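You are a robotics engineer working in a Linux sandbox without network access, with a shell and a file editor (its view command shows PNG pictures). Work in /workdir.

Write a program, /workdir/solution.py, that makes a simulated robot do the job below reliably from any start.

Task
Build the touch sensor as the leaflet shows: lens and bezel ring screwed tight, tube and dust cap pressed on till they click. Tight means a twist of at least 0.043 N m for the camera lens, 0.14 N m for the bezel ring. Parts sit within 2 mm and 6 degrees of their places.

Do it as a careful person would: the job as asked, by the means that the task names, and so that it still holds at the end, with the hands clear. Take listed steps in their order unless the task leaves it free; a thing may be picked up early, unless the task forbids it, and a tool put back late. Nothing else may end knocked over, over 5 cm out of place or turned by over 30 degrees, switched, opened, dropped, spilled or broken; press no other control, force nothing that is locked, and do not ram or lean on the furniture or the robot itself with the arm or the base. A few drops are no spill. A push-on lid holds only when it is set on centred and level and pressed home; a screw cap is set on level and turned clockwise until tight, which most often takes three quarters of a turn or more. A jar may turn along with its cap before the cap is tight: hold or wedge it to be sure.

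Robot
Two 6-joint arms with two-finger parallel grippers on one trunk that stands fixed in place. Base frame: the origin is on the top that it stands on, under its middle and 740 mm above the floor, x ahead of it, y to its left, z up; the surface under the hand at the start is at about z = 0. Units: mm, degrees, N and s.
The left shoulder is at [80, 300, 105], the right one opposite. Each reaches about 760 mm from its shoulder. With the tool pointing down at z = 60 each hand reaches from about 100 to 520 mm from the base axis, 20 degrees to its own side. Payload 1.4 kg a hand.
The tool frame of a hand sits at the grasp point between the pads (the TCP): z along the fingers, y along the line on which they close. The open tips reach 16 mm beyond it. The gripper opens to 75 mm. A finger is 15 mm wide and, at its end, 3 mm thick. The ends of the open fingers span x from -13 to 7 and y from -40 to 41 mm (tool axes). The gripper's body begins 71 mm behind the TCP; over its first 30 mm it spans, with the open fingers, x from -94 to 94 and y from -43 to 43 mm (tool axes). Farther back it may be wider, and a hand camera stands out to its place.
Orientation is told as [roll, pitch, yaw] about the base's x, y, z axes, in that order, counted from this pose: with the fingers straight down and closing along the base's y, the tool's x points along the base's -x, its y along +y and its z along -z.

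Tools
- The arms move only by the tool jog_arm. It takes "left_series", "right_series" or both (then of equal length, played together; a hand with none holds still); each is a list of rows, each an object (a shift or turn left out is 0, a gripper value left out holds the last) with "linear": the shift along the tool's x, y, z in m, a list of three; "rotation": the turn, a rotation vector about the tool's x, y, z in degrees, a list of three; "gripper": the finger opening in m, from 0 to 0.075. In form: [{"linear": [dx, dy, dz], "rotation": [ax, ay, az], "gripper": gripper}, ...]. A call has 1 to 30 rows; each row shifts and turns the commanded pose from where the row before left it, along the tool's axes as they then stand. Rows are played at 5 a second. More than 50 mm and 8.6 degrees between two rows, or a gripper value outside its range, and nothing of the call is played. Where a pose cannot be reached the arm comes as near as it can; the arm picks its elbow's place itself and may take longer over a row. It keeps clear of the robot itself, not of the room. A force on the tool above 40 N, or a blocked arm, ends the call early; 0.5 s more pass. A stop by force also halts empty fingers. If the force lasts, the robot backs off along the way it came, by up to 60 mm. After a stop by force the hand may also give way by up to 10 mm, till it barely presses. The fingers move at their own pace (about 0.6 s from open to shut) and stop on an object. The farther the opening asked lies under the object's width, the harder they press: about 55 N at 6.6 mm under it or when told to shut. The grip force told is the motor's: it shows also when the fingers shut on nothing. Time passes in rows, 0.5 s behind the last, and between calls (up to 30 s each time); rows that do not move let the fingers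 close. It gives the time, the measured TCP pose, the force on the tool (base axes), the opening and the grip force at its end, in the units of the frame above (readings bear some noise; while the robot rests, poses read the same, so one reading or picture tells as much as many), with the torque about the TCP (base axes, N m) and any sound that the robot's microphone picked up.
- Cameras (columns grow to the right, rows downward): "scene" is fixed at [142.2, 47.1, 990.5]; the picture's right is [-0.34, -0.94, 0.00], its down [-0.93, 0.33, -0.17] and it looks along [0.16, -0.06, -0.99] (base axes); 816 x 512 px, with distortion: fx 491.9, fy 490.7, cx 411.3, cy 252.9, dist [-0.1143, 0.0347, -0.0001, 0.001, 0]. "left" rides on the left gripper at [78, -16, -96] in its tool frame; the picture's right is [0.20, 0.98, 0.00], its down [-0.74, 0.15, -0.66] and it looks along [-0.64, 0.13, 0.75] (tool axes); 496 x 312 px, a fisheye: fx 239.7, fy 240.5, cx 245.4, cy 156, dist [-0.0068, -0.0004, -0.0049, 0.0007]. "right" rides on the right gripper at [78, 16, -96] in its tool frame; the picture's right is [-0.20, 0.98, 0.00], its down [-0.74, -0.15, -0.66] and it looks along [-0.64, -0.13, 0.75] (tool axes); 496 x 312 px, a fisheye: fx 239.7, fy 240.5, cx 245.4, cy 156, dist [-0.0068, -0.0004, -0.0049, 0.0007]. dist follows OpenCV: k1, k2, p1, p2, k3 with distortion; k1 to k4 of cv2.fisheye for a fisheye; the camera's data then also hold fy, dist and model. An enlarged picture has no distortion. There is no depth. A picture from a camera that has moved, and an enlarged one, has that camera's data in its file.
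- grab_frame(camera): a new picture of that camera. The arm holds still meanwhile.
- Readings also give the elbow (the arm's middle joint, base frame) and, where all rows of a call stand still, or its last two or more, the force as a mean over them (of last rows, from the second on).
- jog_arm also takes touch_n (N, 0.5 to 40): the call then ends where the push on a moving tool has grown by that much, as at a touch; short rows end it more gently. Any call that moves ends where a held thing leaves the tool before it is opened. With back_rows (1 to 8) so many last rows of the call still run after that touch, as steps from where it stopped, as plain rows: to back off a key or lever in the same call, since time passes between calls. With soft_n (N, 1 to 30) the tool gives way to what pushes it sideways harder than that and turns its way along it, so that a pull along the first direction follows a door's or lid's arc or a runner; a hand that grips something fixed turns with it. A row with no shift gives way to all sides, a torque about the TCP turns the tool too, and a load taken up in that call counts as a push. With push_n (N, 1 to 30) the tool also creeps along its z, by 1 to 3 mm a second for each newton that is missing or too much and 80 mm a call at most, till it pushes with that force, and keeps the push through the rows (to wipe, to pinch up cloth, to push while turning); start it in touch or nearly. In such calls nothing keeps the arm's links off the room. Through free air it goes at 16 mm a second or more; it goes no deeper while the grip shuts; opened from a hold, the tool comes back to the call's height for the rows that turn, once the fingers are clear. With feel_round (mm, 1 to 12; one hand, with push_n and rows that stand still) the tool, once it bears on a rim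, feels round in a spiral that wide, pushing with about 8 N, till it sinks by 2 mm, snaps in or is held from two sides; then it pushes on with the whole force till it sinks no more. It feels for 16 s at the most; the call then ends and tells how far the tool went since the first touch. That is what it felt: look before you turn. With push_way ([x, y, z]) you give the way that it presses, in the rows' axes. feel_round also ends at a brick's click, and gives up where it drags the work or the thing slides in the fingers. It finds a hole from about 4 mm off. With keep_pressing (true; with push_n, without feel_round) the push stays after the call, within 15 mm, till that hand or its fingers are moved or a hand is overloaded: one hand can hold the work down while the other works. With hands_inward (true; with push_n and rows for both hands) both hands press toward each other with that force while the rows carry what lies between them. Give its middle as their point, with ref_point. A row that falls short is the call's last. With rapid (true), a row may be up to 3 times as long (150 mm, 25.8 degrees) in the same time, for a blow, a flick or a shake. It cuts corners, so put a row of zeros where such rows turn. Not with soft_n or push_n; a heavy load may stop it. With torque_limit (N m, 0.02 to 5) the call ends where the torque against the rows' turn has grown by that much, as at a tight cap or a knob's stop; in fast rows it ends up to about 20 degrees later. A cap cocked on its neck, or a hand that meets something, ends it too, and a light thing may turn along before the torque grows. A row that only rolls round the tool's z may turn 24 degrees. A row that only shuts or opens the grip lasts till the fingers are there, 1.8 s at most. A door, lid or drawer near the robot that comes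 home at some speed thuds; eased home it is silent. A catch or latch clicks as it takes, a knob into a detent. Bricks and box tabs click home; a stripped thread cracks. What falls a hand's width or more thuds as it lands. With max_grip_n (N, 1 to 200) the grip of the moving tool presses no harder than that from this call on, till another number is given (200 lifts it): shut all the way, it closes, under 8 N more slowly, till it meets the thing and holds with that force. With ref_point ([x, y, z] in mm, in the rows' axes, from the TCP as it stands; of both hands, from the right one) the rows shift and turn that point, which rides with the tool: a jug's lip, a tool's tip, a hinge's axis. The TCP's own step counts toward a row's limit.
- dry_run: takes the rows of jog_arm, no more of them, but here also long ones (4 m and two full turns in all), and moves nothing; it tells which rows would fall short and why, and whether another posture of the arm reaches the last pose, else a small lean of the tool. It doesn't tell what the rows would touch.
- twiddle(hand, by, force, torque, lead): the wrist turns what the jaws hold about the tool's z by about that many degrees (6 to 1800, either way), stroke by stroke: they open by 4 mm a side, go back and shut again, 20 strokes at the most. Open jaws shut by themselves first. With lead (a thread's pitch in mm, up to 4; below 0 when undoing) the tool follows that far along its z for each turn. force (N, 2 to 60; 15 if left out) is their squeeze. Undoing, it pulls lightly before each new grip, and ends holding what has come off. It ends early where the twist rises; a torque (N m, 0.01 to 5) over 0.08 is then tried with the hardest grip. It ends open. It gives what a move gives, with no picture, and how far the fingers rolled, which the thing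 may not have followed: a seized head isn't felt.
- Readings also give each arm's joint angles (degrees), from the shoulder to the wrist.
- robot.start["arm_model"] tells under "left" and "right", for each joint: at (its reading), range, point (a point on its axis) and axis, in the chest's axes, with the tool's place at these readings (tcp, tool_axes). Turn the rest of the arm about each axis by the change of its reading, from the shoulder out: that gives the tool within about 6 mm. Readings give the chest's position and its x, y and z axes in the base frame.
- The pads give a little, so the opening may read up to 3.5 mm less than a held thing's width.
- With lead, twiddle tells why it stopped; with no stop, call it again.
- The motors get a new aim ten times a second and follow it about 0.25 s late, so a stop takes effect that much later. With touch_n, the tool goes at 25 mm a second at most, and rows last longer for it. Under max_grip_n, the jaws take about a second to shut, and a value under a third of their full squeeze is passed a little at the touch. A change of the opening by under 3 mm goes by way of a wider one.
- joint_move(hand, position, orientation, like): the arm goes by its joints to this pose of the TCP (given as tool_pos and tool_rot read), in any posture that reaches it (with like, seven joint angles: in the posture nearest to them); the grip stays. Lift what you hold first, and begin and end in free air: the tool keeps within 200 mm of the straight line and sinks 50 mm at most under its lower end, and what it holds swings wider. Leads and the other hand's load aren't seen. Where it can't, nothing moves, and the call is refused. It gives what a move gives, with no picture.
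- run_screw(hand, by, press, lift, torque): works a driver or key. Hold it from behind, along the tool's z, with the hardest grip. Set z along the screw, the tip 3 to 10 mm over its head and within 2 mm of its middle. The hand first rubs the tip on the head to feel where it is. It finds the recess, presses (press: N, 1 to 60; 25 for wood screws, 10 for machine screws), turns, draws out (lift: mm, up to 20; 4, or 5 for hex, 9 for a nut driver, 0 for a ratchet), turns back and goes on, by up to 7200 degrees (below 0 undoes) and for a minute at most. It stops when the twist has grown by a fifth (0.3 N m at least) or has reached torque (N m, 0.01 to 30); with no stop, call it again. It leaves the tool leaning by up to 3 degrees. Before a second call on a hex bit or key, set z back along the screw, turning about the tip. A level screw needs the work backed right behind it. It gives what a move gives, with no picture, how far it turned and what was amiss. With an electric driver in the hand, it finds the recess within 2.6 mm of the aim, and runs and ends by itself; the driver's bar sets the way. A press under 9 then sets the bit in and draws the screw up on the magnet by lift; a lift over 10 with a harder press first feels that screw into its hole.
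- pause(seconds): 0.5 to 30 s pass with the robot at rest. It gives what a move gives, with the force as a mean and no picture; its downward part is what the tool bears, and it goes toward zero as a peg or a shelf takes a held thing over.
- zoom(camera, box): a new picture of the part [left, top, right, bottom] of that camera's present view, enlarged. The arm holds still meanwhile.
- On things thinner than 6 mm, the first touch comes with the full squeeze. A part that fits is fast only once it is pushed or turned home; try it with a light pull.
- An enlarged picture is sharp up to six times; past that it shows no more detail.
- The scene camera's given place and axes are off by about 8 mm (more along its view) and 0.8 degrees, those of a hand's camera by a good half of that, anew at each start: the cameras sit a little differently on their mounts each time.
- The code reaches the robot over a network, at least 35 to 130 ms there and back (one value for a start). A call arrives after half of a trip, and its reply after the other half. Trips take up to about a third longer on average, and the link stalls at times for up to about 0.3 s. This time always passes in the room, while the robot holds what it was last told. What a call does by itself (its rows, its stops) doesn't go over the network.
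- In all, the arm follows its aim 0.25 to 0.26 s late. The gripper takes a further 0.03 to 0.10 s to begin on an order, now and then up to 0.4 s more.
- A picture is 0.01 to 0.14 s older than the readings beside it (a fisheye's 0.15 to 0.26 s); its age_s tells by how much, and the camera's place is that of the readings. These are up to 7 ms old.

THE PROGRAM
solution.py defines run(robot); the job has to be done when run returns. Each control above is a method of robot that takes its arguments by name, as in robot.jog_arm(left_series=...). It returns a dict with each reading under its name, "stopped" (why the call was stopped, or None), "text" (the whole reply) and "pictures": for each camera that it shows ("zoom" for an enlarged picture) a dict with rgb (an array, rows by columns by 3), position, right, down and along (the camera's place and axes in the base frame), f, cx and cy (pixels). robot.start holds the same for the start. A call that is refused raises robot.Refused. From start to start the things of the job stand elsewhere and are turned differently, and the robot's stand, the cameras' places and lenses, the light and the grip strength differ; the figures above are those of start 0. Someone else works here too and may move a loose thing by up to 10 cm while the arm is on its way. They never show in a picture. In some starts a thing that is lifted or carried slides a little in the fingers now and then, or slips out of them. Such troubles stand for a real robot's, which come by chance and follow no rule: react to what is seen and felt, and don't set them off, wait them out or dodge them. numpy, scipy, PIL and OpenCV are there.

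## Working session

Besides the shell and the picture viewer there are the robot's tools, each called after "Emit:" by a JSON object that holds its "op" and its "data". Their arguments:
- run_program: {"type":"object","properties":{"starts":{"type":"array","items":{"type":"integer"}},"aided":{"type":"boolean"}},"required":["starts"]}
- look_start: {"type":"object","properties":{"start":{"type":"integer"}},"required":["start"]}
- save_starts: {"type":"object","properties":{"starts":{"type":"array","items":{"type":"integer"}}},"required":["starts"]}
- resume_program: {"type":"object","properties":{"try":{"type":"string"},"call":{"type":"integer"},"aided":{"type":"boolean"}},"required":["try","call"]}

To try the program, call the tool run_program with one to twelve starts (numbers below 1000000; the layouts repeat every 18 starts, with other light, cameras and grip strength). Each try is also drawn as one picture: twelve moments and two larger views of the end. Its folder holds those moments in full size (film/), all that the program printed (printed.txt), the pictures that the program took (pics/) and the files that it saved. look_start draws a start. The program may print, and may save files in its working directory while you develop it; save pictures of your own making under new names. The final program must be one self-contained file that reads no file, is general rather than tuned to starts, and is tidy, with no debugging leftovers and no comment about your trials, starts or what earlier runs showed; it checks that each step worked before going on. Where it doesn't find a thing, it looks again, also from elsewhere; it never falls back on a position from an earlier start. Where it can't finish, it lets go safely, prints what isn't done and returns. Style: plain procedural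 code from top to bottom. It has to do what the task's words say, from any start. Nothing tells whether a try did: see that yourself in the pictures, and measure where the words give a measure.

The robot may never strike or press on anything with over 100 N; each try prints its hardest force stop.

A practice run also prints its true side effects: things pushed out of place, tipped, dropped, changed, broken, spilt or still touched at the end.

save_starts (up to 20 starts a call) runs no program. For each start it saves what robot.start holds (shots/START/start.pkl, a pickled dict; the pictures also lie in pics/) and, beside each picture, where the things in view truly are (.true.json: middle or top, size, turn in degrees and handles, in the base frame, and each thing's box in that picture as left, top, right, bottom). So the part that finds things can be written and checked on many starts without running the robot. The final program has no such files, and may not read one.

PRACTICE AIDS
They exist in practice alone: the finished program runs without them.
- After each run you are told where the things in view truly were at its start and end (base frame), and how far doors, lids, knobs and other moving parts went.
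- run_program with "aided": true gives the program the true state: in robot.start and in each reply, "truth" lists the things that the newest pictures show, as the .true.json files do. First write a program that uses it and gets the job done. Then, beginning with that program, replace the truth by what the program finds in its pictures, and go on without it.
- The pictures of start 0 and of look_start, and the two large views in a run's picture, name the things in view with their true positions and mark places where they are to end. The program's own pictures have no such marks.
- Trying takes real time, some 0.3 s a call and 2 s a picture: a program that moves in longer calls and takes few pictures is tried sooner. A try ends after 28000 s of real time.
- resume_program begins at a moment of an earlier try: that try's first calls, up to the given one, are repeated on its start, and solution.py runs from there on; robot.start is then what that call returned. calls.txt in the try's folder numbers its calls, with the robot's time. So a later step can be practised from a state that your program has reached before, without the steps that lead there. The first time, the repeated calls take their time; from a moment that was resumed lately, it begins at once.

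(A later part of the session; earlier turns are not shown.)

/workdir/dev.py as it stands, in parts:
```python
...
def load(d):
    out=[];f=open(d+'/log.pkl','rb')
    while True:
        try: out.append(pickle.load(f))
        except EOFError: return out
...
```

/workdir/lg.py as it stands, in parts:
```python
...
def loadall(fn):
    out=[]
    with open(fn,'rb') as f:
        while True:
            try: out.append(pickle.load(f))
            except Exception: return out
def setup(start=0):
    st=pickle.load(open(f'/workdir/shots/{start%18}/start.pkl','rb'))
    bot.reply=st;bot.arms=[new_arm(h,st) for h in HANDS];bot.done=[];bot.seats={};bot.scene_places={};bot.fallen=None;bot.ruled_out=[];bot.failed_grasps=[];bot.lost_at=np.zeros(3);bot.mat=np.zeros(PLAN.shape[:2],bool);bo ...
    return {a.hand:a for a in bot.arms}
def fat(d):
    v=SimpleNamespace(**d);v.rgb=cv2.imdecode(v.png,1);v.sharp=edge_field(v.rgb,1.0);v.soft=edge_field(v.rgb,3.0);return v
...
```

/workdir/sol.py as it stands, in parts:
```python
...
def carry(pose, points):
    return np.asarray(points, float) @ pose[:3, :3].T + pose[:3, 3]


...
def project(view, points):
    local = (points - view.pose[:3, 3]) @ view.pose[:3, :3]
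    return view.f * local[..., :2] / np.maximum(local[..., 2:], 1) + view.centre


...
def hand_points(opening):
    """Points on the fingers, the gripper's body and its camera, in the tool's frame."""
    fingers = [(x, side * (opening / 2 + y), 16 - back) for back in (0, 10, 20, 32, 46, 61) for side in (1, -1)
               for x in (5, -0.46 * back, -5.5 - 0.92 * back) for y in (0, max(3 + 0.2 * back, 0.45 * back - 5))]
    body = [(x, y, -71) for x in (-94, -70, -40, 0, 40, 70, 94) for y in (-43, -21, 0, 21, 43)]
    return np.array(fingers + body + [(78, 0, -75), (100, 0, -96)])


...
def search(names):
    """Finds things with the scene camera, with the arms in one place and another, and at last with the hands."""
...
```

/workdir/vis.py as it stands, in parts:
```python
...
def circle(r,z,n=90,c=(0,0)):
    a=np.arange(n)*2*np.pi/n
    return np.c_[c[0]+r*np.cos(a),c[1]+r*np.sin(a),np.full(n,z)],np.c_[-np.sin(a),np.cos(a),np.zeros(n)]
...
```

```bash
cd /workdir; grep "touch\|PRINT\|spot" runs/022_start10/out.txt | cut -c1-200; cat > m2.py <<'EOF'
import pickle,re,numpy as np
rs=np.arange(166,53,-4);M={}
for k in range(4):
    for h,az,tw,lean,ok,t in pickle.load(open(f'runs/022_start{k}/map.pkl','rb')):
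        m=re.search(r'fall short: row ([\d, ]+)',t);bad=set(int(x)-2 for x in m.group(1).replace(',',' ').split()) if m else set()
        good=[o and i not in bad for i,o in enumerate(ok)]
        if True not in good: M[h,az,tw,lean]=999;continue
        i=good.index(True)
        while i+1<len(good) and good[i+1]: i+=1
        M[h,az,tw,lean]=rs[i]
for h,az in sorted({k[:2] for k in M}):
    print(h,az,'\n     ',' '.join(f'{tw:4d}' for tw in range(-105,106,15)))
    for lean in (-42,-33,-24,-12,0): print(f'{lean:4d} ',' '.join(f'{M[h,az,tw,lean]:4d}' for tw in range(-105,106,15)))
EOF
python m2.py; cat > t23.py <<'EOF'
from lg import *
setup(16);ims=[]
for d in loadall('runs/022_start16/views.pkl'):
    v=fat(d['view']);im=(255*(v.rgb/255.)**.55).astype(np.uint8).copy();op=d['args'][2]
    for u in project(v,carry(d['pose'],hand_points(op))): cv2.circle(im,tuple(int(x) for x in u),2,(255,0,255),-1)
    ims.append(cv2.resize(im,(520,520)))
cv2.imwrite('pics/m.png',np.vstack([np.hstack(ims[:3]),np.hstack(ims[3:])])[...,::-1])
EOF
python t23.py
```

```text
69 spot [184. 532.] 151.20  
92 touch 38 90 0 z 16.60 stance [89.9  0.2  0.1  0. ] model low 0.50 [-1.2, 0.2, 12.4] [0.13, 0.06, -0.01] yaw -213.44  
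109 touch 38 90 -24 z 17.53 stance [90.   0.2 24.3  0. ] model low 0.62 [-3.9, 2.3, 9.7] [-0.16, 0.19, -0.12] yaw -213.08  
126 touch 38 90 -33 z 17.35 stance [90.2  0.2 33.3  0.1] model low 0.88 [-4.2, 1.7, 8.9] [-0.16, 0.21, -0.12] yaw -213.09  
138 touch 38 90 -42 z 25.66 stance [89.7  0.7 41.9  0.3] model low 9.82 [-0.6, 0.0, 7.5] [0.28, 0.8, -0.08] yaw -213.60  
157 touch 38 90 24 z 18.29 stance [ 90.1   0.2 -23.8  -0. ] model low 1.57 [-1.0, -1.9, 11.4] [0.1, -0.13, -0.01] yaw -213.26  
174 touch 38 90 33 z 18.27 stance [ 89.5   0.1 -33.6  -0. ] model low 2.15 [2.0, -3.6, 12.0] [0.11, -0.12, -0.04] yaw -213.78  
190 touch 38 90 42 z 17.49 stance [ 89.9   0.1 -42.1  -0. ] model low 2.23 [2.0, -1.4, 8.9] [0.1, -0.07, -0.05] yaw -213.26  
211 touch 38 0 -33 z 20.04 stance [ 0.1 -0.1 32.9 -0. ] model low 3.59 [1.4, 2.7, 4.0] [0.05, 0.05, -0.05] yaw 56.62  
227 touch 38 0 -42 z 20.02 stance [ 0.1 -0.1 33.7 -0. ] model low 3.63 [0.0, -1.3, 2.1] [0.04, -0.01, 0.01] yaw 56.72  
left 0 
      -105  -90  -75  -60  -45  -30  -15    0   15   30   45   60   75   90  105
 -42   110   90   98   98   94   90   86   82   74   62   58   66   74   86  110
 -33   114   94   94  102  106  102  102   98   82   70   58   66   82   98  110
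 -24   110   98   90  106  118  122  118  114   94   74   62   78   94  102  114
 -12   110  102  102   94  126  138  142  138  114   82   82   94  102  110  114
   0   118  110  110  106  122  154  162  162  134  102   98  106  110  114  118
left 20 
      -105  -90  -75  -60  -45  -30  -15    0   15   30   45   60   75   90  105
 -42    94   90   98   98   94   90   86   82   74   62   70   82   98  110  130
 -33    98   94   94  102  106  102  102   98   82   70   74   82   98  110  130
 -24   102   98   90  106  118  122  118  114   94   74   74   82   94  110  130
 -12   110  102  102   94  122  138  142  138  114   82   82   94  102  110  130
   0   118  110  110  106  122  154  166  162  134  102   98  106  110  114  118
left 38 
      -105  -90  -75  -60  -45  -30  -15    0   15   30   45   60   75   90  105
 -42    94   90   98   98   94   90   86   82   78   86   94  106  118  130  146
 -33    98   94   94  102  106  102  102   98   82   90   98  106  114  130  146
 -24   102   98   90  106  118  122  118  114   94   90   98  102  110  126  146
 -12   110  102  102   94  122  138  142  138  114   94   98  102  110  122  146
   0   118  110  110  106  122  154  166  162  134  102   98  106  110  122  130
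left 70 
      -105  -90  -75  -60  -45  -30  -15    0   15   30   45   60   75   90  105
 -42   134  126  118  106   98   94  102  106  114  118  122  130  138  146  162
 -33   134  126  122  110  106  102  102  106  114  118  126  130  138  146  158
 -24   138  130  122  110  118  118  118  114  114  122  126  134  138  146  158
 -12   138  134  126  118  122  142  142  138  118  122  130  138  138  142  154
   0   138  138  134  122  122  154  166  166  134  130  138  142  138  142  154
right -70 
      -105  -90  -75  -60  -45  -30  -15    0   15   30   45   60   75   90  105
 -42   162  146  138  130  122  118  110  106   98   94   94  106  118  122  134
 -33   162  146  138  130  122  118  110  106  102  102  106  110  118  126  134
 -24   158  146  138  134  126  122  114  114  118  118  118  110  122  130  138
 -12   154  142  138  138  130  122  118  138  142  138  122  118  126  134  138
   0   154  142  138  138  138  130  134  162  162  154  122  122  134  138  138
right -38 
      -105  -90  -75  -60  -45  -30  -15    0   15   30   45   60   75   90  105
 -42   146  130  118  106   94   86   78   82   86   86   94   98   98   90   94
 -33   146  130  114  106   98   86   82   98  102  102  106  102   94   94   98
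 -24   146  126  110  102   98   90   94  114  118  118  118  102   90   98  102
 -12   146  122  110  102   98   94  114  138  142  142  122   94  102  102  110
   0   134  122  110  106   98  102  134  162  162  154  122  106  110  110  118
right -20 
      -105  -90  -75  -60  -45  -30  -15    0   15   30   45   60   75   90  105
 -42   130  110   98   82   70   62   74   82   86   90   94   98   98   90   94
 -33   130  110   98   82   74   70   86   98  102  102  106  102   94   94   98
 -24   130  110   94   82   74   74   94  114  122  118  118  102   90   98  102
 -12   130  110  102   94   82   82  114  138  142  138  122   94  102  102  110
   0   118  110  110  106   94  102  134  162  162  154  122  106  110  110  118
right 0 
      -105  -90  -75  -60  -45  -30  -15    0   15   30   45   60   75   90  105
 -42   110   86   74   62   58   62   74   82   86   90   94   98   98   90  110
 -33   110   94   82   66   58   70   86   98  102  102  106  106   94   94  114
 -24   110  102   90   78   62   74   94  114  118  122  118  102   90   98  114
 -12   114  110  102   94   82   82  114  138  142  138  122   94  102  102  110
   0   118  114  110  106   98  102  134  162  162  154  122  106  110  110  118
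```

View /workdir/pics/m.png

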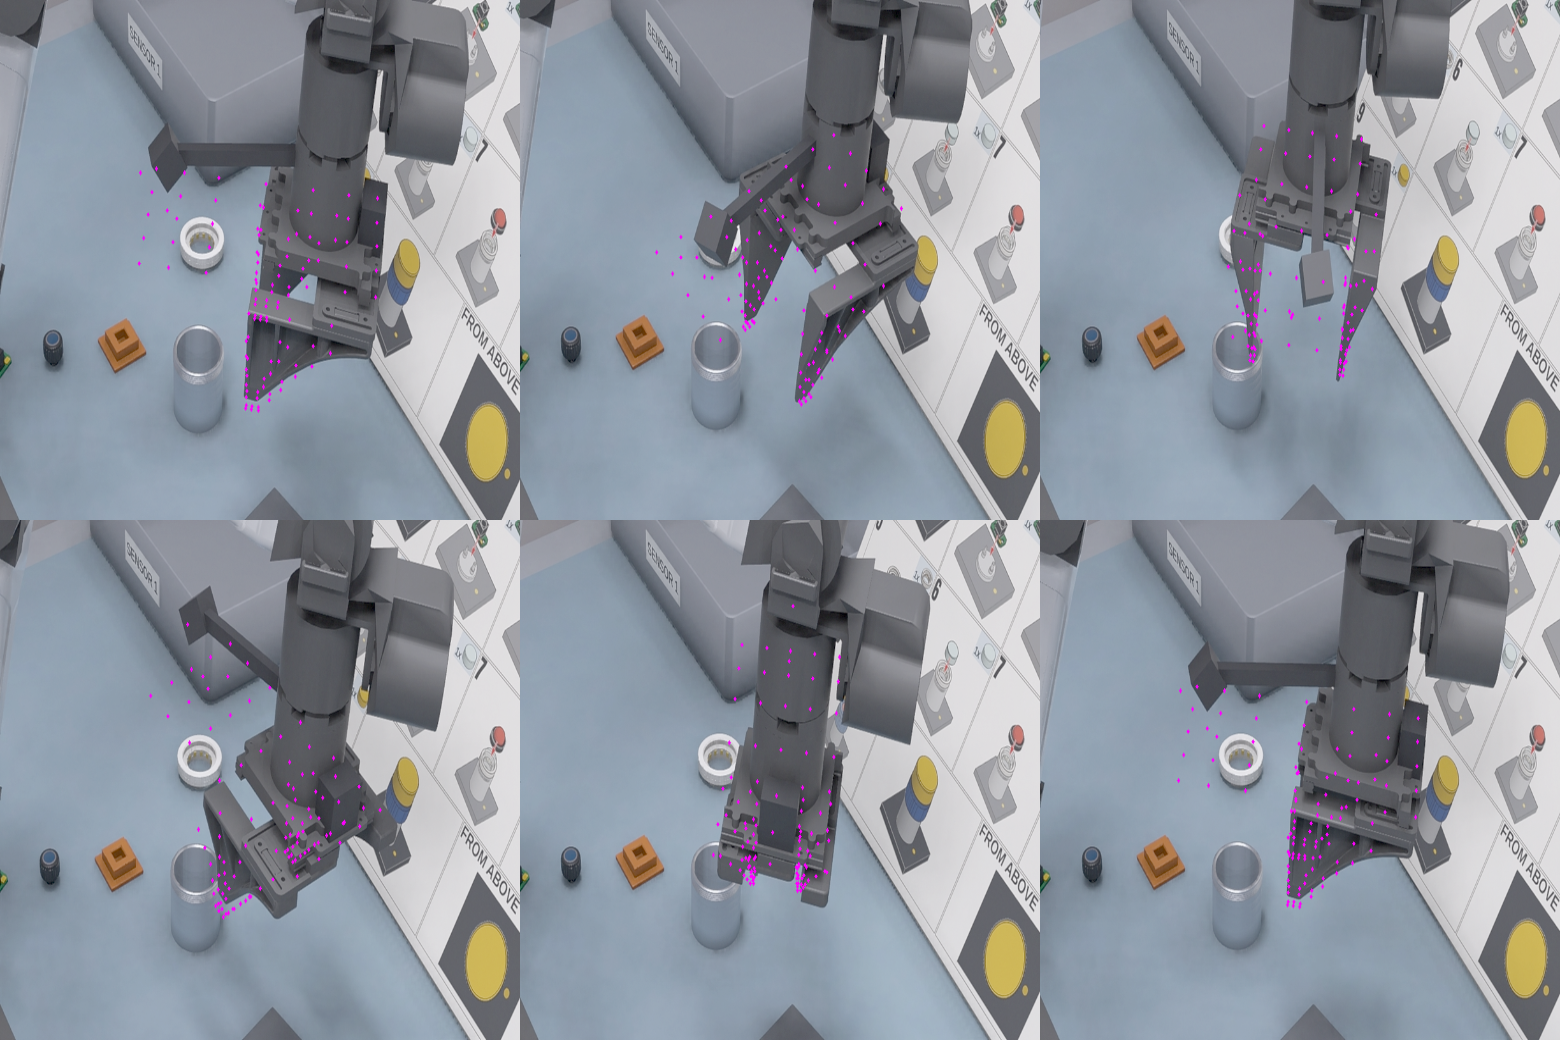

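```bash
cd /workdir && echo '{}' > mode.json && wc -l src/* && cat src/a* src/b*
```

```text
   90 src/a_base.py
  257 src/b_arm.py
  198 src/c_fit.py
  125 src/d_shapes.py
  137 src/e_find.py
  252 src/f_look.py
  211 src/g_travel.py
  320 src/h_handle.py
  285 src/i_build.py
   97 src/j_main.py
 1972 total
"""Builds the touch sensor on its foot, part by part, guided by the cameras.

Lengths are in mm, angles in degrees, forces in N. A pose is a 4 x 4 matrix in the base frame.
"""
from contextlib import suppress
from types import SimpleNamespace

import cv2
import numpy as np

HANDS = ('left', 'right')
bot = SimpleNamespace()


class Trouble(Exception):
    """A step did not work out."""


# ---------------------------------------------------------------- poses

def turn(vector):
    """Rotation matrix of a rotation vector."""
    return cv2.Rodrigues(np.radians(np.asarray(vector, float)))[0]


def turn_vector(matrix):
    """Rotation vector of a rotation matrix."""
    skew = np.array([matrix[2, 1] - matrix[1, 2], matrix[0, 2] - matrix[2, 0], matrix[1, 0] - matrix[0, 1]]) / 2
    sine, cosine = np.linalg.norm(skew), (np.trace(matrix) - 1) / 2
    if sine < 1e-6 and cosine < 0:
        return np.degrees(cv2.Rodrigues(np.ascontiguousarray(matrix))[0].ravel())
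    return np.degrees(skew * np.arctan2(sine, cosine) / max(sine, 1e-12))


def frame(position=(0, 0, 0), axes=np.eye(3)):
    pose = np.eye(4)
    pose[:3, :3], pose[:3, 3] = axes, position
    return pose


def upright(position, yaw=0.0):
    return frame(position, turn([0, 0, yaw]))


def levelled(pose):
    return upright(pose[:3, 3], heading(pose[:3, 0]))


def inverse(pose):
    return frame(-pose[:3, :3].T @ pose[:3, 3], pose[:3, :3].T)


def carry(pose, points):
    return np.asarray(points, float) @ pose[:3, :3].T + pose[:3, 3]


def nudged(pose, step):
    """The pose shifted by step[:3] and turned about its own origin by step[3:]."""
    return frame(pose[:3, 3] + step[:3], turn(step[3:]) @ pose[:3, :3])


def gap_between(start, goal):
    """The step that nudges start to goal."""
    return np.r_[goal[:3, 3] - start[:3, 3], turn_vector(goal[:3, :3] @ start[:3, :3].T)]


def squared_up(columns):
    u, _, vt = np.linalg.svd(np.array(columns, float).T)
    return u @ vt


def wrap(angle, period=360):
    return (angle + period / 2) % period - period / 2


def heading(vector):
    return np.degrees(np.arctan2(vector[1], vector[0]))


def along(angle):
    return np.array([np.cos(np.radians(angle)), np.sin(np.radians(angle)), 0])


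def tilt_of(pose):
    return np.degrees(np.arccos(np.clip(pose[2, 2], -1, 1)))


def apart(a, b):
    return np.hypot(a[0] - b[0], a[1] - b[1])


# ---------------------------------------------------------------- arms

DOWN = np.diag([-1.0, 1.0, -1.0])
JOINTS = [0, 1, 3, 4, 5, 6]
STIFFNESS = np.radians([80, 80, 80, 10, 10, 10])        # N m a degree
FRICTION = np.array([0.28, 0.95, 0.75, 0.52, 0.48, 0.55])   # degrees by which a sliding joint trails
SAG = np.array([0, -0.15, -0.15, 0, 0, 0])
FOOT_WEIGHT = 7


def ask(control, **arguments):
    reply = getattr(bot.robot, control)(**arguments)
    if 'left_tool_pos' in reply:
        bot.reply = reply
    bot.sounds += str(reply.get('heard', ''))
    return reply


def new_arm(hand, start):
    told, chest = start['arm_model'][hand], np.array(start['chest position'])
    axes = np.array(told['axis'])[JOINTS]
    arm = SimpleNamespace(hand=hand, side=1 if hand == 'left' else -1,
                          at=np.array(told['at'])[JOINTS], limits=np.array(told['range'])[JOINTS],
                          points=np.array(told['point'])[JOINTS] + chest,
                          axes=axes / np.linalg.norm(axes, axis=1)[:, None],
                          tool=frame(told['tcp'] + chest, squared_up(told['tool_axes'])),
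                          errors=np.zeros(17), sightings=[], anchors=[], friction=np.array([FRICTION, FRICTION]),
                          parked=False, holding=None, held=None, width=0)
    arm.base = arm.points[0]
    arm.aim = joints(arm)
    arm.mount = inverse(read_pose(arm)) @ camera_pose(start['pictures'][hand])
    return arm


def camera_pose(picture):
    return frame(picture['position'], squared_up([picture['right'], picture['down'], picture['along']]))


def read_pose(arm):
    roll, pitch, yaw = bot.reply[arm.hand + '_tool_rot']
    axes = turn([0, 0, yaw]) @ turn([0, pitch, 0]) @ turn([roll, 0, 0]) @ DOWN
    return frame(bot.reply[arm.hand + '_tool_pos'], axes)


def chain(arm, q):
    """Tool pose as the motors tell it, and its change with each joint (mm and degrees a degree)."""
    axes, shift = np.eye(3), np.zeros(3)
    spins, hubs = np.zeros((6, 3)), np.zeros((6, 3))
    for j in range(6):
        spins[j], hubs[j] = axes @ arm.axes[j], axes @ arm.points[j] + shift
        axes = axes @ turn(arm.axes[j] * (q[j] - arm.at[j]))
        shift = hubs[j] - axes @ arm.points[j]
    pose = frame(shift, axes) @ arm.tool
    return pose, np.vstack([np.radians(np.cross(spins, pose[:3, 3] - hubs)).T, spins.T])


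def bending(q):
    """How far the shoulder and the elbow give under the arm's weight, by the unit of their two errors."""
    upper, fore = np.sin(np.radians(q[1])), np.sin(np.radians(q[1] + q[2]))
    return np.array([[0, upper + fore - 1.3, 0, 0, 0, 0], [0, 0, fore - 0.9, 0, 0, 0]]).T


def true_chain(arm, q):
    """As chain, but with the errors of this arm that the pictures have brought out."""
    pose, rates = chain(arm, q + arm.errors[:6] + bending(q) @ arm.errors[12:14])
    tool = pose @ frame(arm.errors[6:9], turn(arm.errors[9:12]))
    return frame(arm.errors[14:]) @ tool, rates_at(rates, tool[:3, 3] - pose[:3, 3])


def rates_at(rates, lever):
    return np.vstack([rates[:3] + np.radians(np.cross(rates[3:].T, lever)).T, rates[3:]])


def solve(arm, goal, q=None, model=true_chain):
    """Joint angles for a tool pose, or None where there are none."""
    if q is None:
        azimuth = heading(goal[:3, 3] - arm.base)
        twist = wrap(heading(goal[:3, 1]) - 90 - azimuth)
        q = [azimuth * arm.axes[0, 2], 25, 80, 75, 90, twist * np.sign(arm.axes[5, 2])]
    q, weight = np.array(q, float), np.array([1, 1, 1, 3, 3, 3])
    for _ in range(40):
        pose, rates = model(arm, q)
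        miss, rates = gap_between(pose, goal) * weight, rates * weight[:, None]
        if np.abs(miss).max() < 2e-3:
            return q
        step = np.linalg.solve(rates.T @ rates + 1e-3 * np.eye(6), rates.T @ miss)
        q += step * min(1, 20 / np.abs(step).max())
    return None


def allowed(arm, q, margin=3.6):
    return q is not None and np.all(q > arm.limits[:, 0] + margin) and np.all(q < arm.limits[:, 1] - margin)


def joints(arm):
    rough = np.array(bot.reply[arm.hand + '_joint angles'])[JOINTS]
    fine = solve(arm, read_pose(arm), rough, chain)
    return rough if fine is None else fine


def tool_pose(arm):
    return true_chain(arm, joints(arm))[0]


def grip_width(arm):
    return bot.reply[arm.hand + '_grip_width']


def row_between(arm, start, end):
    step = inverse(chain(arm, start)[0]) @ chain(arm, end)[0]
    return {'linear': (step[:3, 3] / 1000).tolist(), 'rotation': turn_vector(step[:3, :3]).tolist()}


def size_of(row):
    """How many rows of the greatest length a row amounts to."""
    return max(np.linalg.norm(row['linear']) / 0.045, np.linalg.norm(row['rotation']) / 8.2)


def fell_short(reply):
    return any('out of reach' in key or 'fall short' in key for key in reply)


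def rehearse(arm, path):
    """What would keep the arm from going through these joint angles, in the robot's words; empty where nothing."""
    stations = [arm.aim] + list(path[::-(len(path) // 30 + 1)][::-1])
    rows = [row_between(arm, start, end) for start, end in zip(stations, stations[1:])]
    try:
        reply = ask('dry_run', **{arm.hand + '_series': rows})
    except bot.robot.Refused as refusal:
        return f'refused: {refusal}'
    return reply['text'] if fell_short(reply) else ''


def follow(arm, path, rest=0):
    """Leads the motors' aim through joint angles, and then rests for some rows."""
    stations = [arm.aim]
    for q in list(path) + [path[-1]] * rest:
        parts = int(size_of(row_between(arm, stations[-1], q))) + 1
        stations += list(np.linspace(stations[-1], q, parts + 1)[1:])
    leg = stations[:31]
    rows = [row_between(arm, start, end) for start, end in zip(leg, leg[1:])]
    reply = ask('jog_arm', **{arm.hand + '_series': rows})
    arm.aim = joints(arm) if reply['stopped'] or fell_short(reply) else leg[-1]
    if arm.holding and not grips(arm, arm.width):
        raise Trouble(f'the {arm.holding} has slipped out')
    if reply['stopped']:
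        raise Trouble(reply['stopped'])
    if fell_short(reply):
        regain_step(arm)
        if np.linalg.norm(row_between(arm, arm.aim, leg[-1])['linear']) > 0.025:
            raise Trouble('a move fell short')
    if stations[31:]:
        follow(arm, stations[31:])


def grips(arm, width):
    return abs(grip_width(arm) - width) < 5


def regain_step(arm):
    """Sets the motors' aim to a known pose again, as it drifts from the sum of the rows."""
    if arm.holding == 'foot':
        return
    hand, q = arm.hand, joints(arm)
    try:
        ask('joint_move', hand=hand, position=bot.reply[hand + '_tool_pos'],
            orientation=bot.reply[hand + '_tool_rot'], like=bot.reply[hand + '_joint angles'])
        arm.aim = q
    except bot.robot.Refused:
        pass


def set_fingers(arm, opening, squeeze=None):
    limit = {} if squeeze is None else {'max_grip_n': squeeze}
    ask('jog_arm', **{arm.hand + '_series': [{'gripper': opening / 1000}]}, **limit)


def bearing(arm, q, force=0):
    """The motors' aim that holds the arm at these joint angles, with the fingertips pressing down by force."""
    force -= FOOT_WEIGHT * (arm.holding == 'foot')
    return q + SAG - np.degrees(chain(arm, q)[1][2] * force) / 1000 / STIFFNESS


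def with_lead(arm, path, force=0):
    """The path with each joint's aim so far ahead as its friction will make it trail."""
    led, way, last = [], np.zeros(6), joints(arm)
    for q in path:
        way = np.clip(way + (q - last) / 0.15, -1, 1)
        led.append(bearing(arm, q, force) + way * FRICTION)
        last = q
    return led


def eased(count):
    return (1 - np.cos(np.pi * np.arange(1, count + 1) / count)) / 2


def postures(arm, poses):
    """Joint angles for each tool pose. Where one is too far or high, the fingers lean outward as little as needed."""
    path, lean = [], 0
    for pose in poses:
        for lean in range(max(0, lean - 4), 61, 2):
            swing = turn(-lean * along(heading(pose[:3, 3] - arm.base) + 90))
            q = solve(arm, frame(pose[:3, 3], swing @ pose[:3, :3]), path[-1] if path else None)
            if allowed(arm, q):
                break
        else:
            raise Trouble('a pose is out of reach')
        path.append(q)
    return path


def glide(arm, goal, pace=20, rest=2):
    """Moves the tool along a straight line, by about pace mm a row."""
    here = tool_pose(arm)
    step = gap_between(here, goal)
    count = int(1.5 * max(np.linalg.norm(step[:3]) / pace, np.linalg.norm(step[3:]) / 7.5)) + 1
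    follow(arm, with_lead(arm, postures(arm, [nudged(here, step * share) for share in eased(count)])), rest)


def raised(pose, rise):
    return frame((0, 0, rise)) @ pose


def relax(arm, rows=1):
    """Aims the motors where the arm is, so that it neither presses nor creeps."""
    follow(arm, np.linspace(arm.aim, bearing(arm, joints(arm)), rows + 1)[1:])


def settle(arm, goal, tip, sideways, vertical, angular, tries):
    """Works the joints against their friction till a point of the tool is where the goal pose has it."""
    tip, slack = frame(tip), np.array([sideways, sideways, vertical, angular, angular, angular])
    arm.friction = (arm.friction + FRICTION) / 2
    for _ in range(tries):
        q = joints(arm)
        pose, rates = true_chain(arm, q)
        miss = gap_between(pose @ tip, goal @ tip) / slack
        if max(np.hypot(*miss[:2]), np.abs(miss[2:]).max()) < 1:
            break
        rates = rates_at(rates, pose[:3, :3] @ tip[:3, 3]) / slack[:, None]
        step = np.linalg.solve(rates.T @ rates + np.eye(6), rates.T @ miss)
        way, sides = np.clip(step / 0.08, -1, 1), (np.int_(step > 0), np.arange(6))
        follow(arm, [q + step + SAG + way * arm.friction[sides]])
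        shortfall = (q + step - joints(arm)) * way * (np.abs(way) == 1)
        arm.friction[sides] = np.clip(arm.friction[sides] + np.clip(0.6 * shortfall, -0.1, 0.15), 0.1, 1.8)
    relax(arm)
    trace('settled', _, gap_between(tool_pose(arm) @ tip, goal @ tip))


def in_reach(arm, *poses):
    return all(allowed(arm, solve(arm, pose), 4) for pose in poses)


def attainable(arm, pose):
    """Whether the arm can hold the tool in this pose without meeting its limits or the robot."""
    return in_reach(arm, pose) and 'no clear posture' not in rehearse(arm, [solve(arm, pose)])
```

```bash
cd /workdir && cat src/g*
```

```text
# ---------------------------------------------------------------- the map of the table, and ways over it

PLAN = TABLE[::2, ::2]
TALL, LOW = 80, 28      # the heights taken for large and for small things that are not known


def distances(point):
    return np.linalg.norm(PLAN - point[:2], axis=-1)


def footprint(name, pose, margin=0):
    if name != 'foot':
        return distances(pose[:3, 3]) < RADIUS[name] + margin
    local = (PLAN - pose[:2, 3]) @ turn([0, 0, heading(pose[:3, 0])])[:2, :2]
    return np.all(np.abs(local) < (52 + margin, 42 + margin), axis=-1)


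def height_map(without=None):
    """How high things stand on the table. Whatever has not been seen to be bare mat counts as an obstacle."""
    bare = cv2.morphologyEx(cv2.medianBlur(bot.mat.astype(np.uint8), 3), cv2.MORPH_OPEN, np.ones((4, 4)))
    _, blobs, sizes, _ = cv2.connectedComponentsWithStats(1 - bare)
    small = sizes[blobs, cv2.CC_STAT_AREA] < (70 / (2 * CELL)) ** 2
    robot = (distances(np.zeros(2)) < 75) | np.any([distances(arm.base) < 135 for arm in bot.arms], axis=0)
    overhang = cv2.dilate((1 - bare) * ~(small | robot), np.ones((7, 7))) * ~robot
    heights = np.maximum(LOW * (1.0 - bare), TALL * overhang)
    for name, pose in bot.places.items():
        if name == 'foot' != without:
            heights = np.maximum(heights, 12 * footprint(name, pose))
            heights = np.maximum(heights, height_of(name) * (distances(pose[:3, 3]) < 29))
        elif name != without:
            heights = np.maximum(heights, (pose[2, 3] + HEIGHT[name]) * footprint(name, pose))
    return heights


def stance(arm, pose):
    """A tool pose as its distance and direction from the arm's base, its height, its twist and its tilt."""
    azimuth, yaw = heading(pose[:3, 3] - arm.base), heading(pose[:3, 1]) - 90
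    tilt = turn_vector(turn([0, 0, -yaw]) @ pose[:3, :3] @ DOWN)
    return np.r_[apart(pose[:3, 3], arm.base), azimuth, pose[2, 3], wrap(yaw - azimuth), tilt]


def pose_at(arm, distance, azimuth, height, twist=0, *tilt):
    return frame((*(arm.base + distance * along(azimuth))[:2], height),
                 turn([0, 0, azimuth + twist]) @ turn(tilt or (0, 0, 0)) @ DOWN)


def hand_points(opening):
    """Points on the fingers, the gripper's body and its camera, in the tool's frame."""
    fingers = [(x, side * (opening / 2 + y), 16 - back) for back in (0, 10, 20, 32, 46, 61) for side in (1, -1)
               for x in (5, -0.46 * back, -5.5 - 0.92 * back) for y in (0, max(3 + 0.2 * back, 0.45 * back - 5))]
    body = [(x, y, -71) for x in (-94, -70, -40, 0, 40, 70, 94) for y in (-43, -21, 0, 21, 43)]
    return np.array(fingers + body + [(78, 0, -75), (100, 0, -96)])


def safe_heights(arm, poses):
    """The heights of the TCP at which the hand in these poses, with what it holds, clears the things round it."""
    points, floor, gap = hand_points(grip_width(arm)), 52, 20
    if arm.holding:
        points = np.vstack([points, carry(arm.held, hull(arm.holding))])
        floor, gap = 22, 30 if arm.holding == 'foot' else 16
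    heights = cv2.dilate(height_map(), cv2.getStructuringElement(cv2.MORPH_ELLIPSE, (19, 19)))
    places = np.array([carry(pose, points) - (0, 0, pose[2, 3]) for pose in poses])
    cells = np.clip(np.int_((places[..., :2] - PLAN[0, 0]) / (2 * CELL) + 0.5), 0, np.subtract(heights.shape, 1))
    return (np.maximum(heights[cells[..., 0], cells[..., 1]], floor) + gap - places[..., 2]).max(1)


def paced(stances):
    """The line through these stances in steps of one row, starting and ending gently."""
    steps = np.abs(np.diff(stances, axis=0))
    yaw_steps = np.abs(np.diff(stances[:, 1] + stances[:, 3]))
    rows = np.max([np.hypot(steps[:, 0], np.radians(steps[:, 1]) * stances[1:, 0]) / 36, steps[:, 2] / 26,
                   steps[:, 3:].max(1) / 8, yaw_steps / 7.5], axis=0)
    rows = np.r_[0, np.cumsum(rows + 1e-6)]
    if rows[-1] < 0.05:
        return []
    moments = eased(int(1.5 * rows[-1]) + 1) * rows[-1]
    return list(np.array([np.interp(moments, rows, column) for column in stances.T]).T)


def ways(start, end):
    """Lines of stances from start to end: first the short way, then some that keep off the robot's own body."""
    shares = np.linspace(0, 1, 25)
    way = start + shares[:, None] * (end - start)
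    way[:, 0] += (260 - way[:, 0]) * min(1, abs(end[1] - start[1]) / 70) * np.sin(np.pi * shares)
    yield way
    for distance in (200, 155):
        for twist in (end[3], 0, 60, -60, 95, -95):
            swing = [np.r_[distance, ends[1:3], twist, 0, 0, 0] for ends in (start, end)]
            corners = [start, np.r_[distance, start[1:]], *swing, np.r_[distance, end[1:]], end]
            yield np.vstack([np.linspace(a, b, 10) for a, b in zip(corners, corners[1:])])


def route(arm, goal, then=()):
    """Joint angles that lead up, over the things on the table and down to goal, or None where there is no way.

    then: tool poses that must be in reach from there on.
    """
    start, end = stance(arm, tool_pose(arm)), stance(arm, goal)
    for way in ways(start, end):
        poses = np.array([pose_at(arm, *step) for step in way])
        gone = np.r_[0, np.cumsum(np.linalg.norm(np.diff(poses[:, :2, 3], axis=0), axis=1))]
        needed = np.maximum(safe_heights(arm, poses), min(start[2], end[2]))
        needed[[0, -1]] = np.maximum(needed[[0, -1]], (start[2], end[2]))
        way[:, 2] = (needed - np.abs(gone[:, None] - gone)).max(1)
        steps = paced(np.array([start, way[0]])) + paced(way) + paced(np.array([way[-1], end])) + [end]
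        try:
            path = postures(arm, [pose_at(arm, *step) for step in steps]) + postures(arm, then)
        except Trouble:
            continue
        if not rehearse(arm, path):
            return path[:len(steps)]
        if 'no clear posture' in rehearse(arm, path[-1:]):
            break
    return None


def travel(arm, goal, path=None):
    """Takes a hand to a pose, with the other one out of its way."""
    make_way_for(arm)
    regain_step(arm)
    path = path or route(arm, goal)
    if path is None:
        raise Trouble('there is no way to a pose')
    arm.parked = False
    follow(arm, with_lead(arm, path), rest=2)
    regain_step(arm)


def park(arm, azimuth=70):
    """Swings an arm out to its own side."""
    regain_step(arm)
    for twist in (0, 60, -60):
        path = route(arm, pose_at(arm, 240, azimuth * arm.side, 130, twist))
        if path:
            follow(arm, with_lead(arm, path), rest=1)
            arm.parked = True
            return


def make_way_for(working=None):
    for arm in bot.arms:
        if arm is not working and not arm.parked:
            park(arm)


# ---------------------------------------------------------------- searching

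def scan_scene(picture, names):
    """Adds a picture of the scene camera to the map, and notes the places of those things that it shows."""
    camera = camera_pose(picture)
    colours, pixels = colours_of(picture, camera), table_pixels(picture, camera, 0)
    bot.mat |= (from_above(colours['mat'], pixels) * within(picture['rgb'], pixels) > 0.6)[::2, ::2]
    for name in names:
        for merit, place in likely_places(picture, camera, name, 4):
            taken = any(apart(place[:3, 3], pose[:3, 3]) < 15 for other, pose in bot.places.items() if other != 'foot')
            trace('scene', name, place[:2, 3], merit, taken)
            if merit < 0.1 or taken:
                continue
            close = enlarge('scene', camera, carry(place, (0, 0, 10)), 90)
            view = make_view(close, camera_pose(close))
            pose = recognise(view, name, place, 12, 0, 0.5, 90, AGREES - 0.12 * min(merit, 1))
            if pose is not None:
                sight = pose[:3, 3] - camera[:3, 3]
                spot, yaw = pose[:3, 3] - sight * pose[2, 3] / sight[2], heading(pose[:3, 0])
                bot.places[name], bot.scene_places[name] = upright(spot, yaw), spot[:2]
                for height in (0, HEIGHT[name] / 2, HEIGHT[name]):
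                    bot.mat |= footprint(name, upright(spot - sight * height / sight[2], yaw), 7)
                break


def spot_fallen(picture, name):
    """Notes the likeliest place of a fallen thing that no hand has looked at yet, or starts afresh if none is left."""
    places, foot = fallen_places(picture, camera_pose(picture), name, bot.lost_at, bot.first_scene), bot.places['foot']
    places.append((0.25 / (1 + (apart(foot[:3, 3], bot.lost_at) / 100) ** 2), levelled(foot)))
    places = [(merit, place) for merit, place in places
              if merit > 0.06 and all(apart(place[:3, 3], spot) > 20 for spot in bot.ruled_out)]
    trace('scene fallen', name, [np.r_[place[:2, 3], 100 * merit] for merit, place in places])
    if places:
        bot.places[name], bot.scene_places[name] = best_few(places, 1)[0][1], None
    else:
        bot.ruled_out = []


def missing(names):
    return [name for name in names if name not in bot.places]


def search(names):
    """Finds things with the scene camera, with the arms in one place and another, and at last with the hands."""
    for azimuth in (70, 5):
        if missing(names):
            for arm in bot.arms:
                if azimuth != 70 or not arm.parked:
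                    park(arm, azimuth)
                    arm.parked &= azimuth == 70
            picture = ask('grab_frame', camera='scene')['pictures']['scene']
            bot.first_scene = bot.first_scene or picture
            scan_scene(picture, missing(names))
            if azimuth == 70 and bot.fallen in missing(names) and 'foot' in bot.places:
                spot_fallen(picture, bot.fallen)
    for arm in bot.arms:
        for azimuth, twist in ((55, -70), (0, -70), (0, 0), (-50, 0), (-50, -70), (20, 70)):
            goal = pose_at(arm, 215, azimuth * arm.side, 125, twist * arm.side)
            if missing(names) and route(arm, goal):
                travel(arm, goal)
                for name in missing(names):
                    locate(arm, name)
    if missing(names):
        raise Trouble('not found: ' + ', '.join(missing(names)))
```

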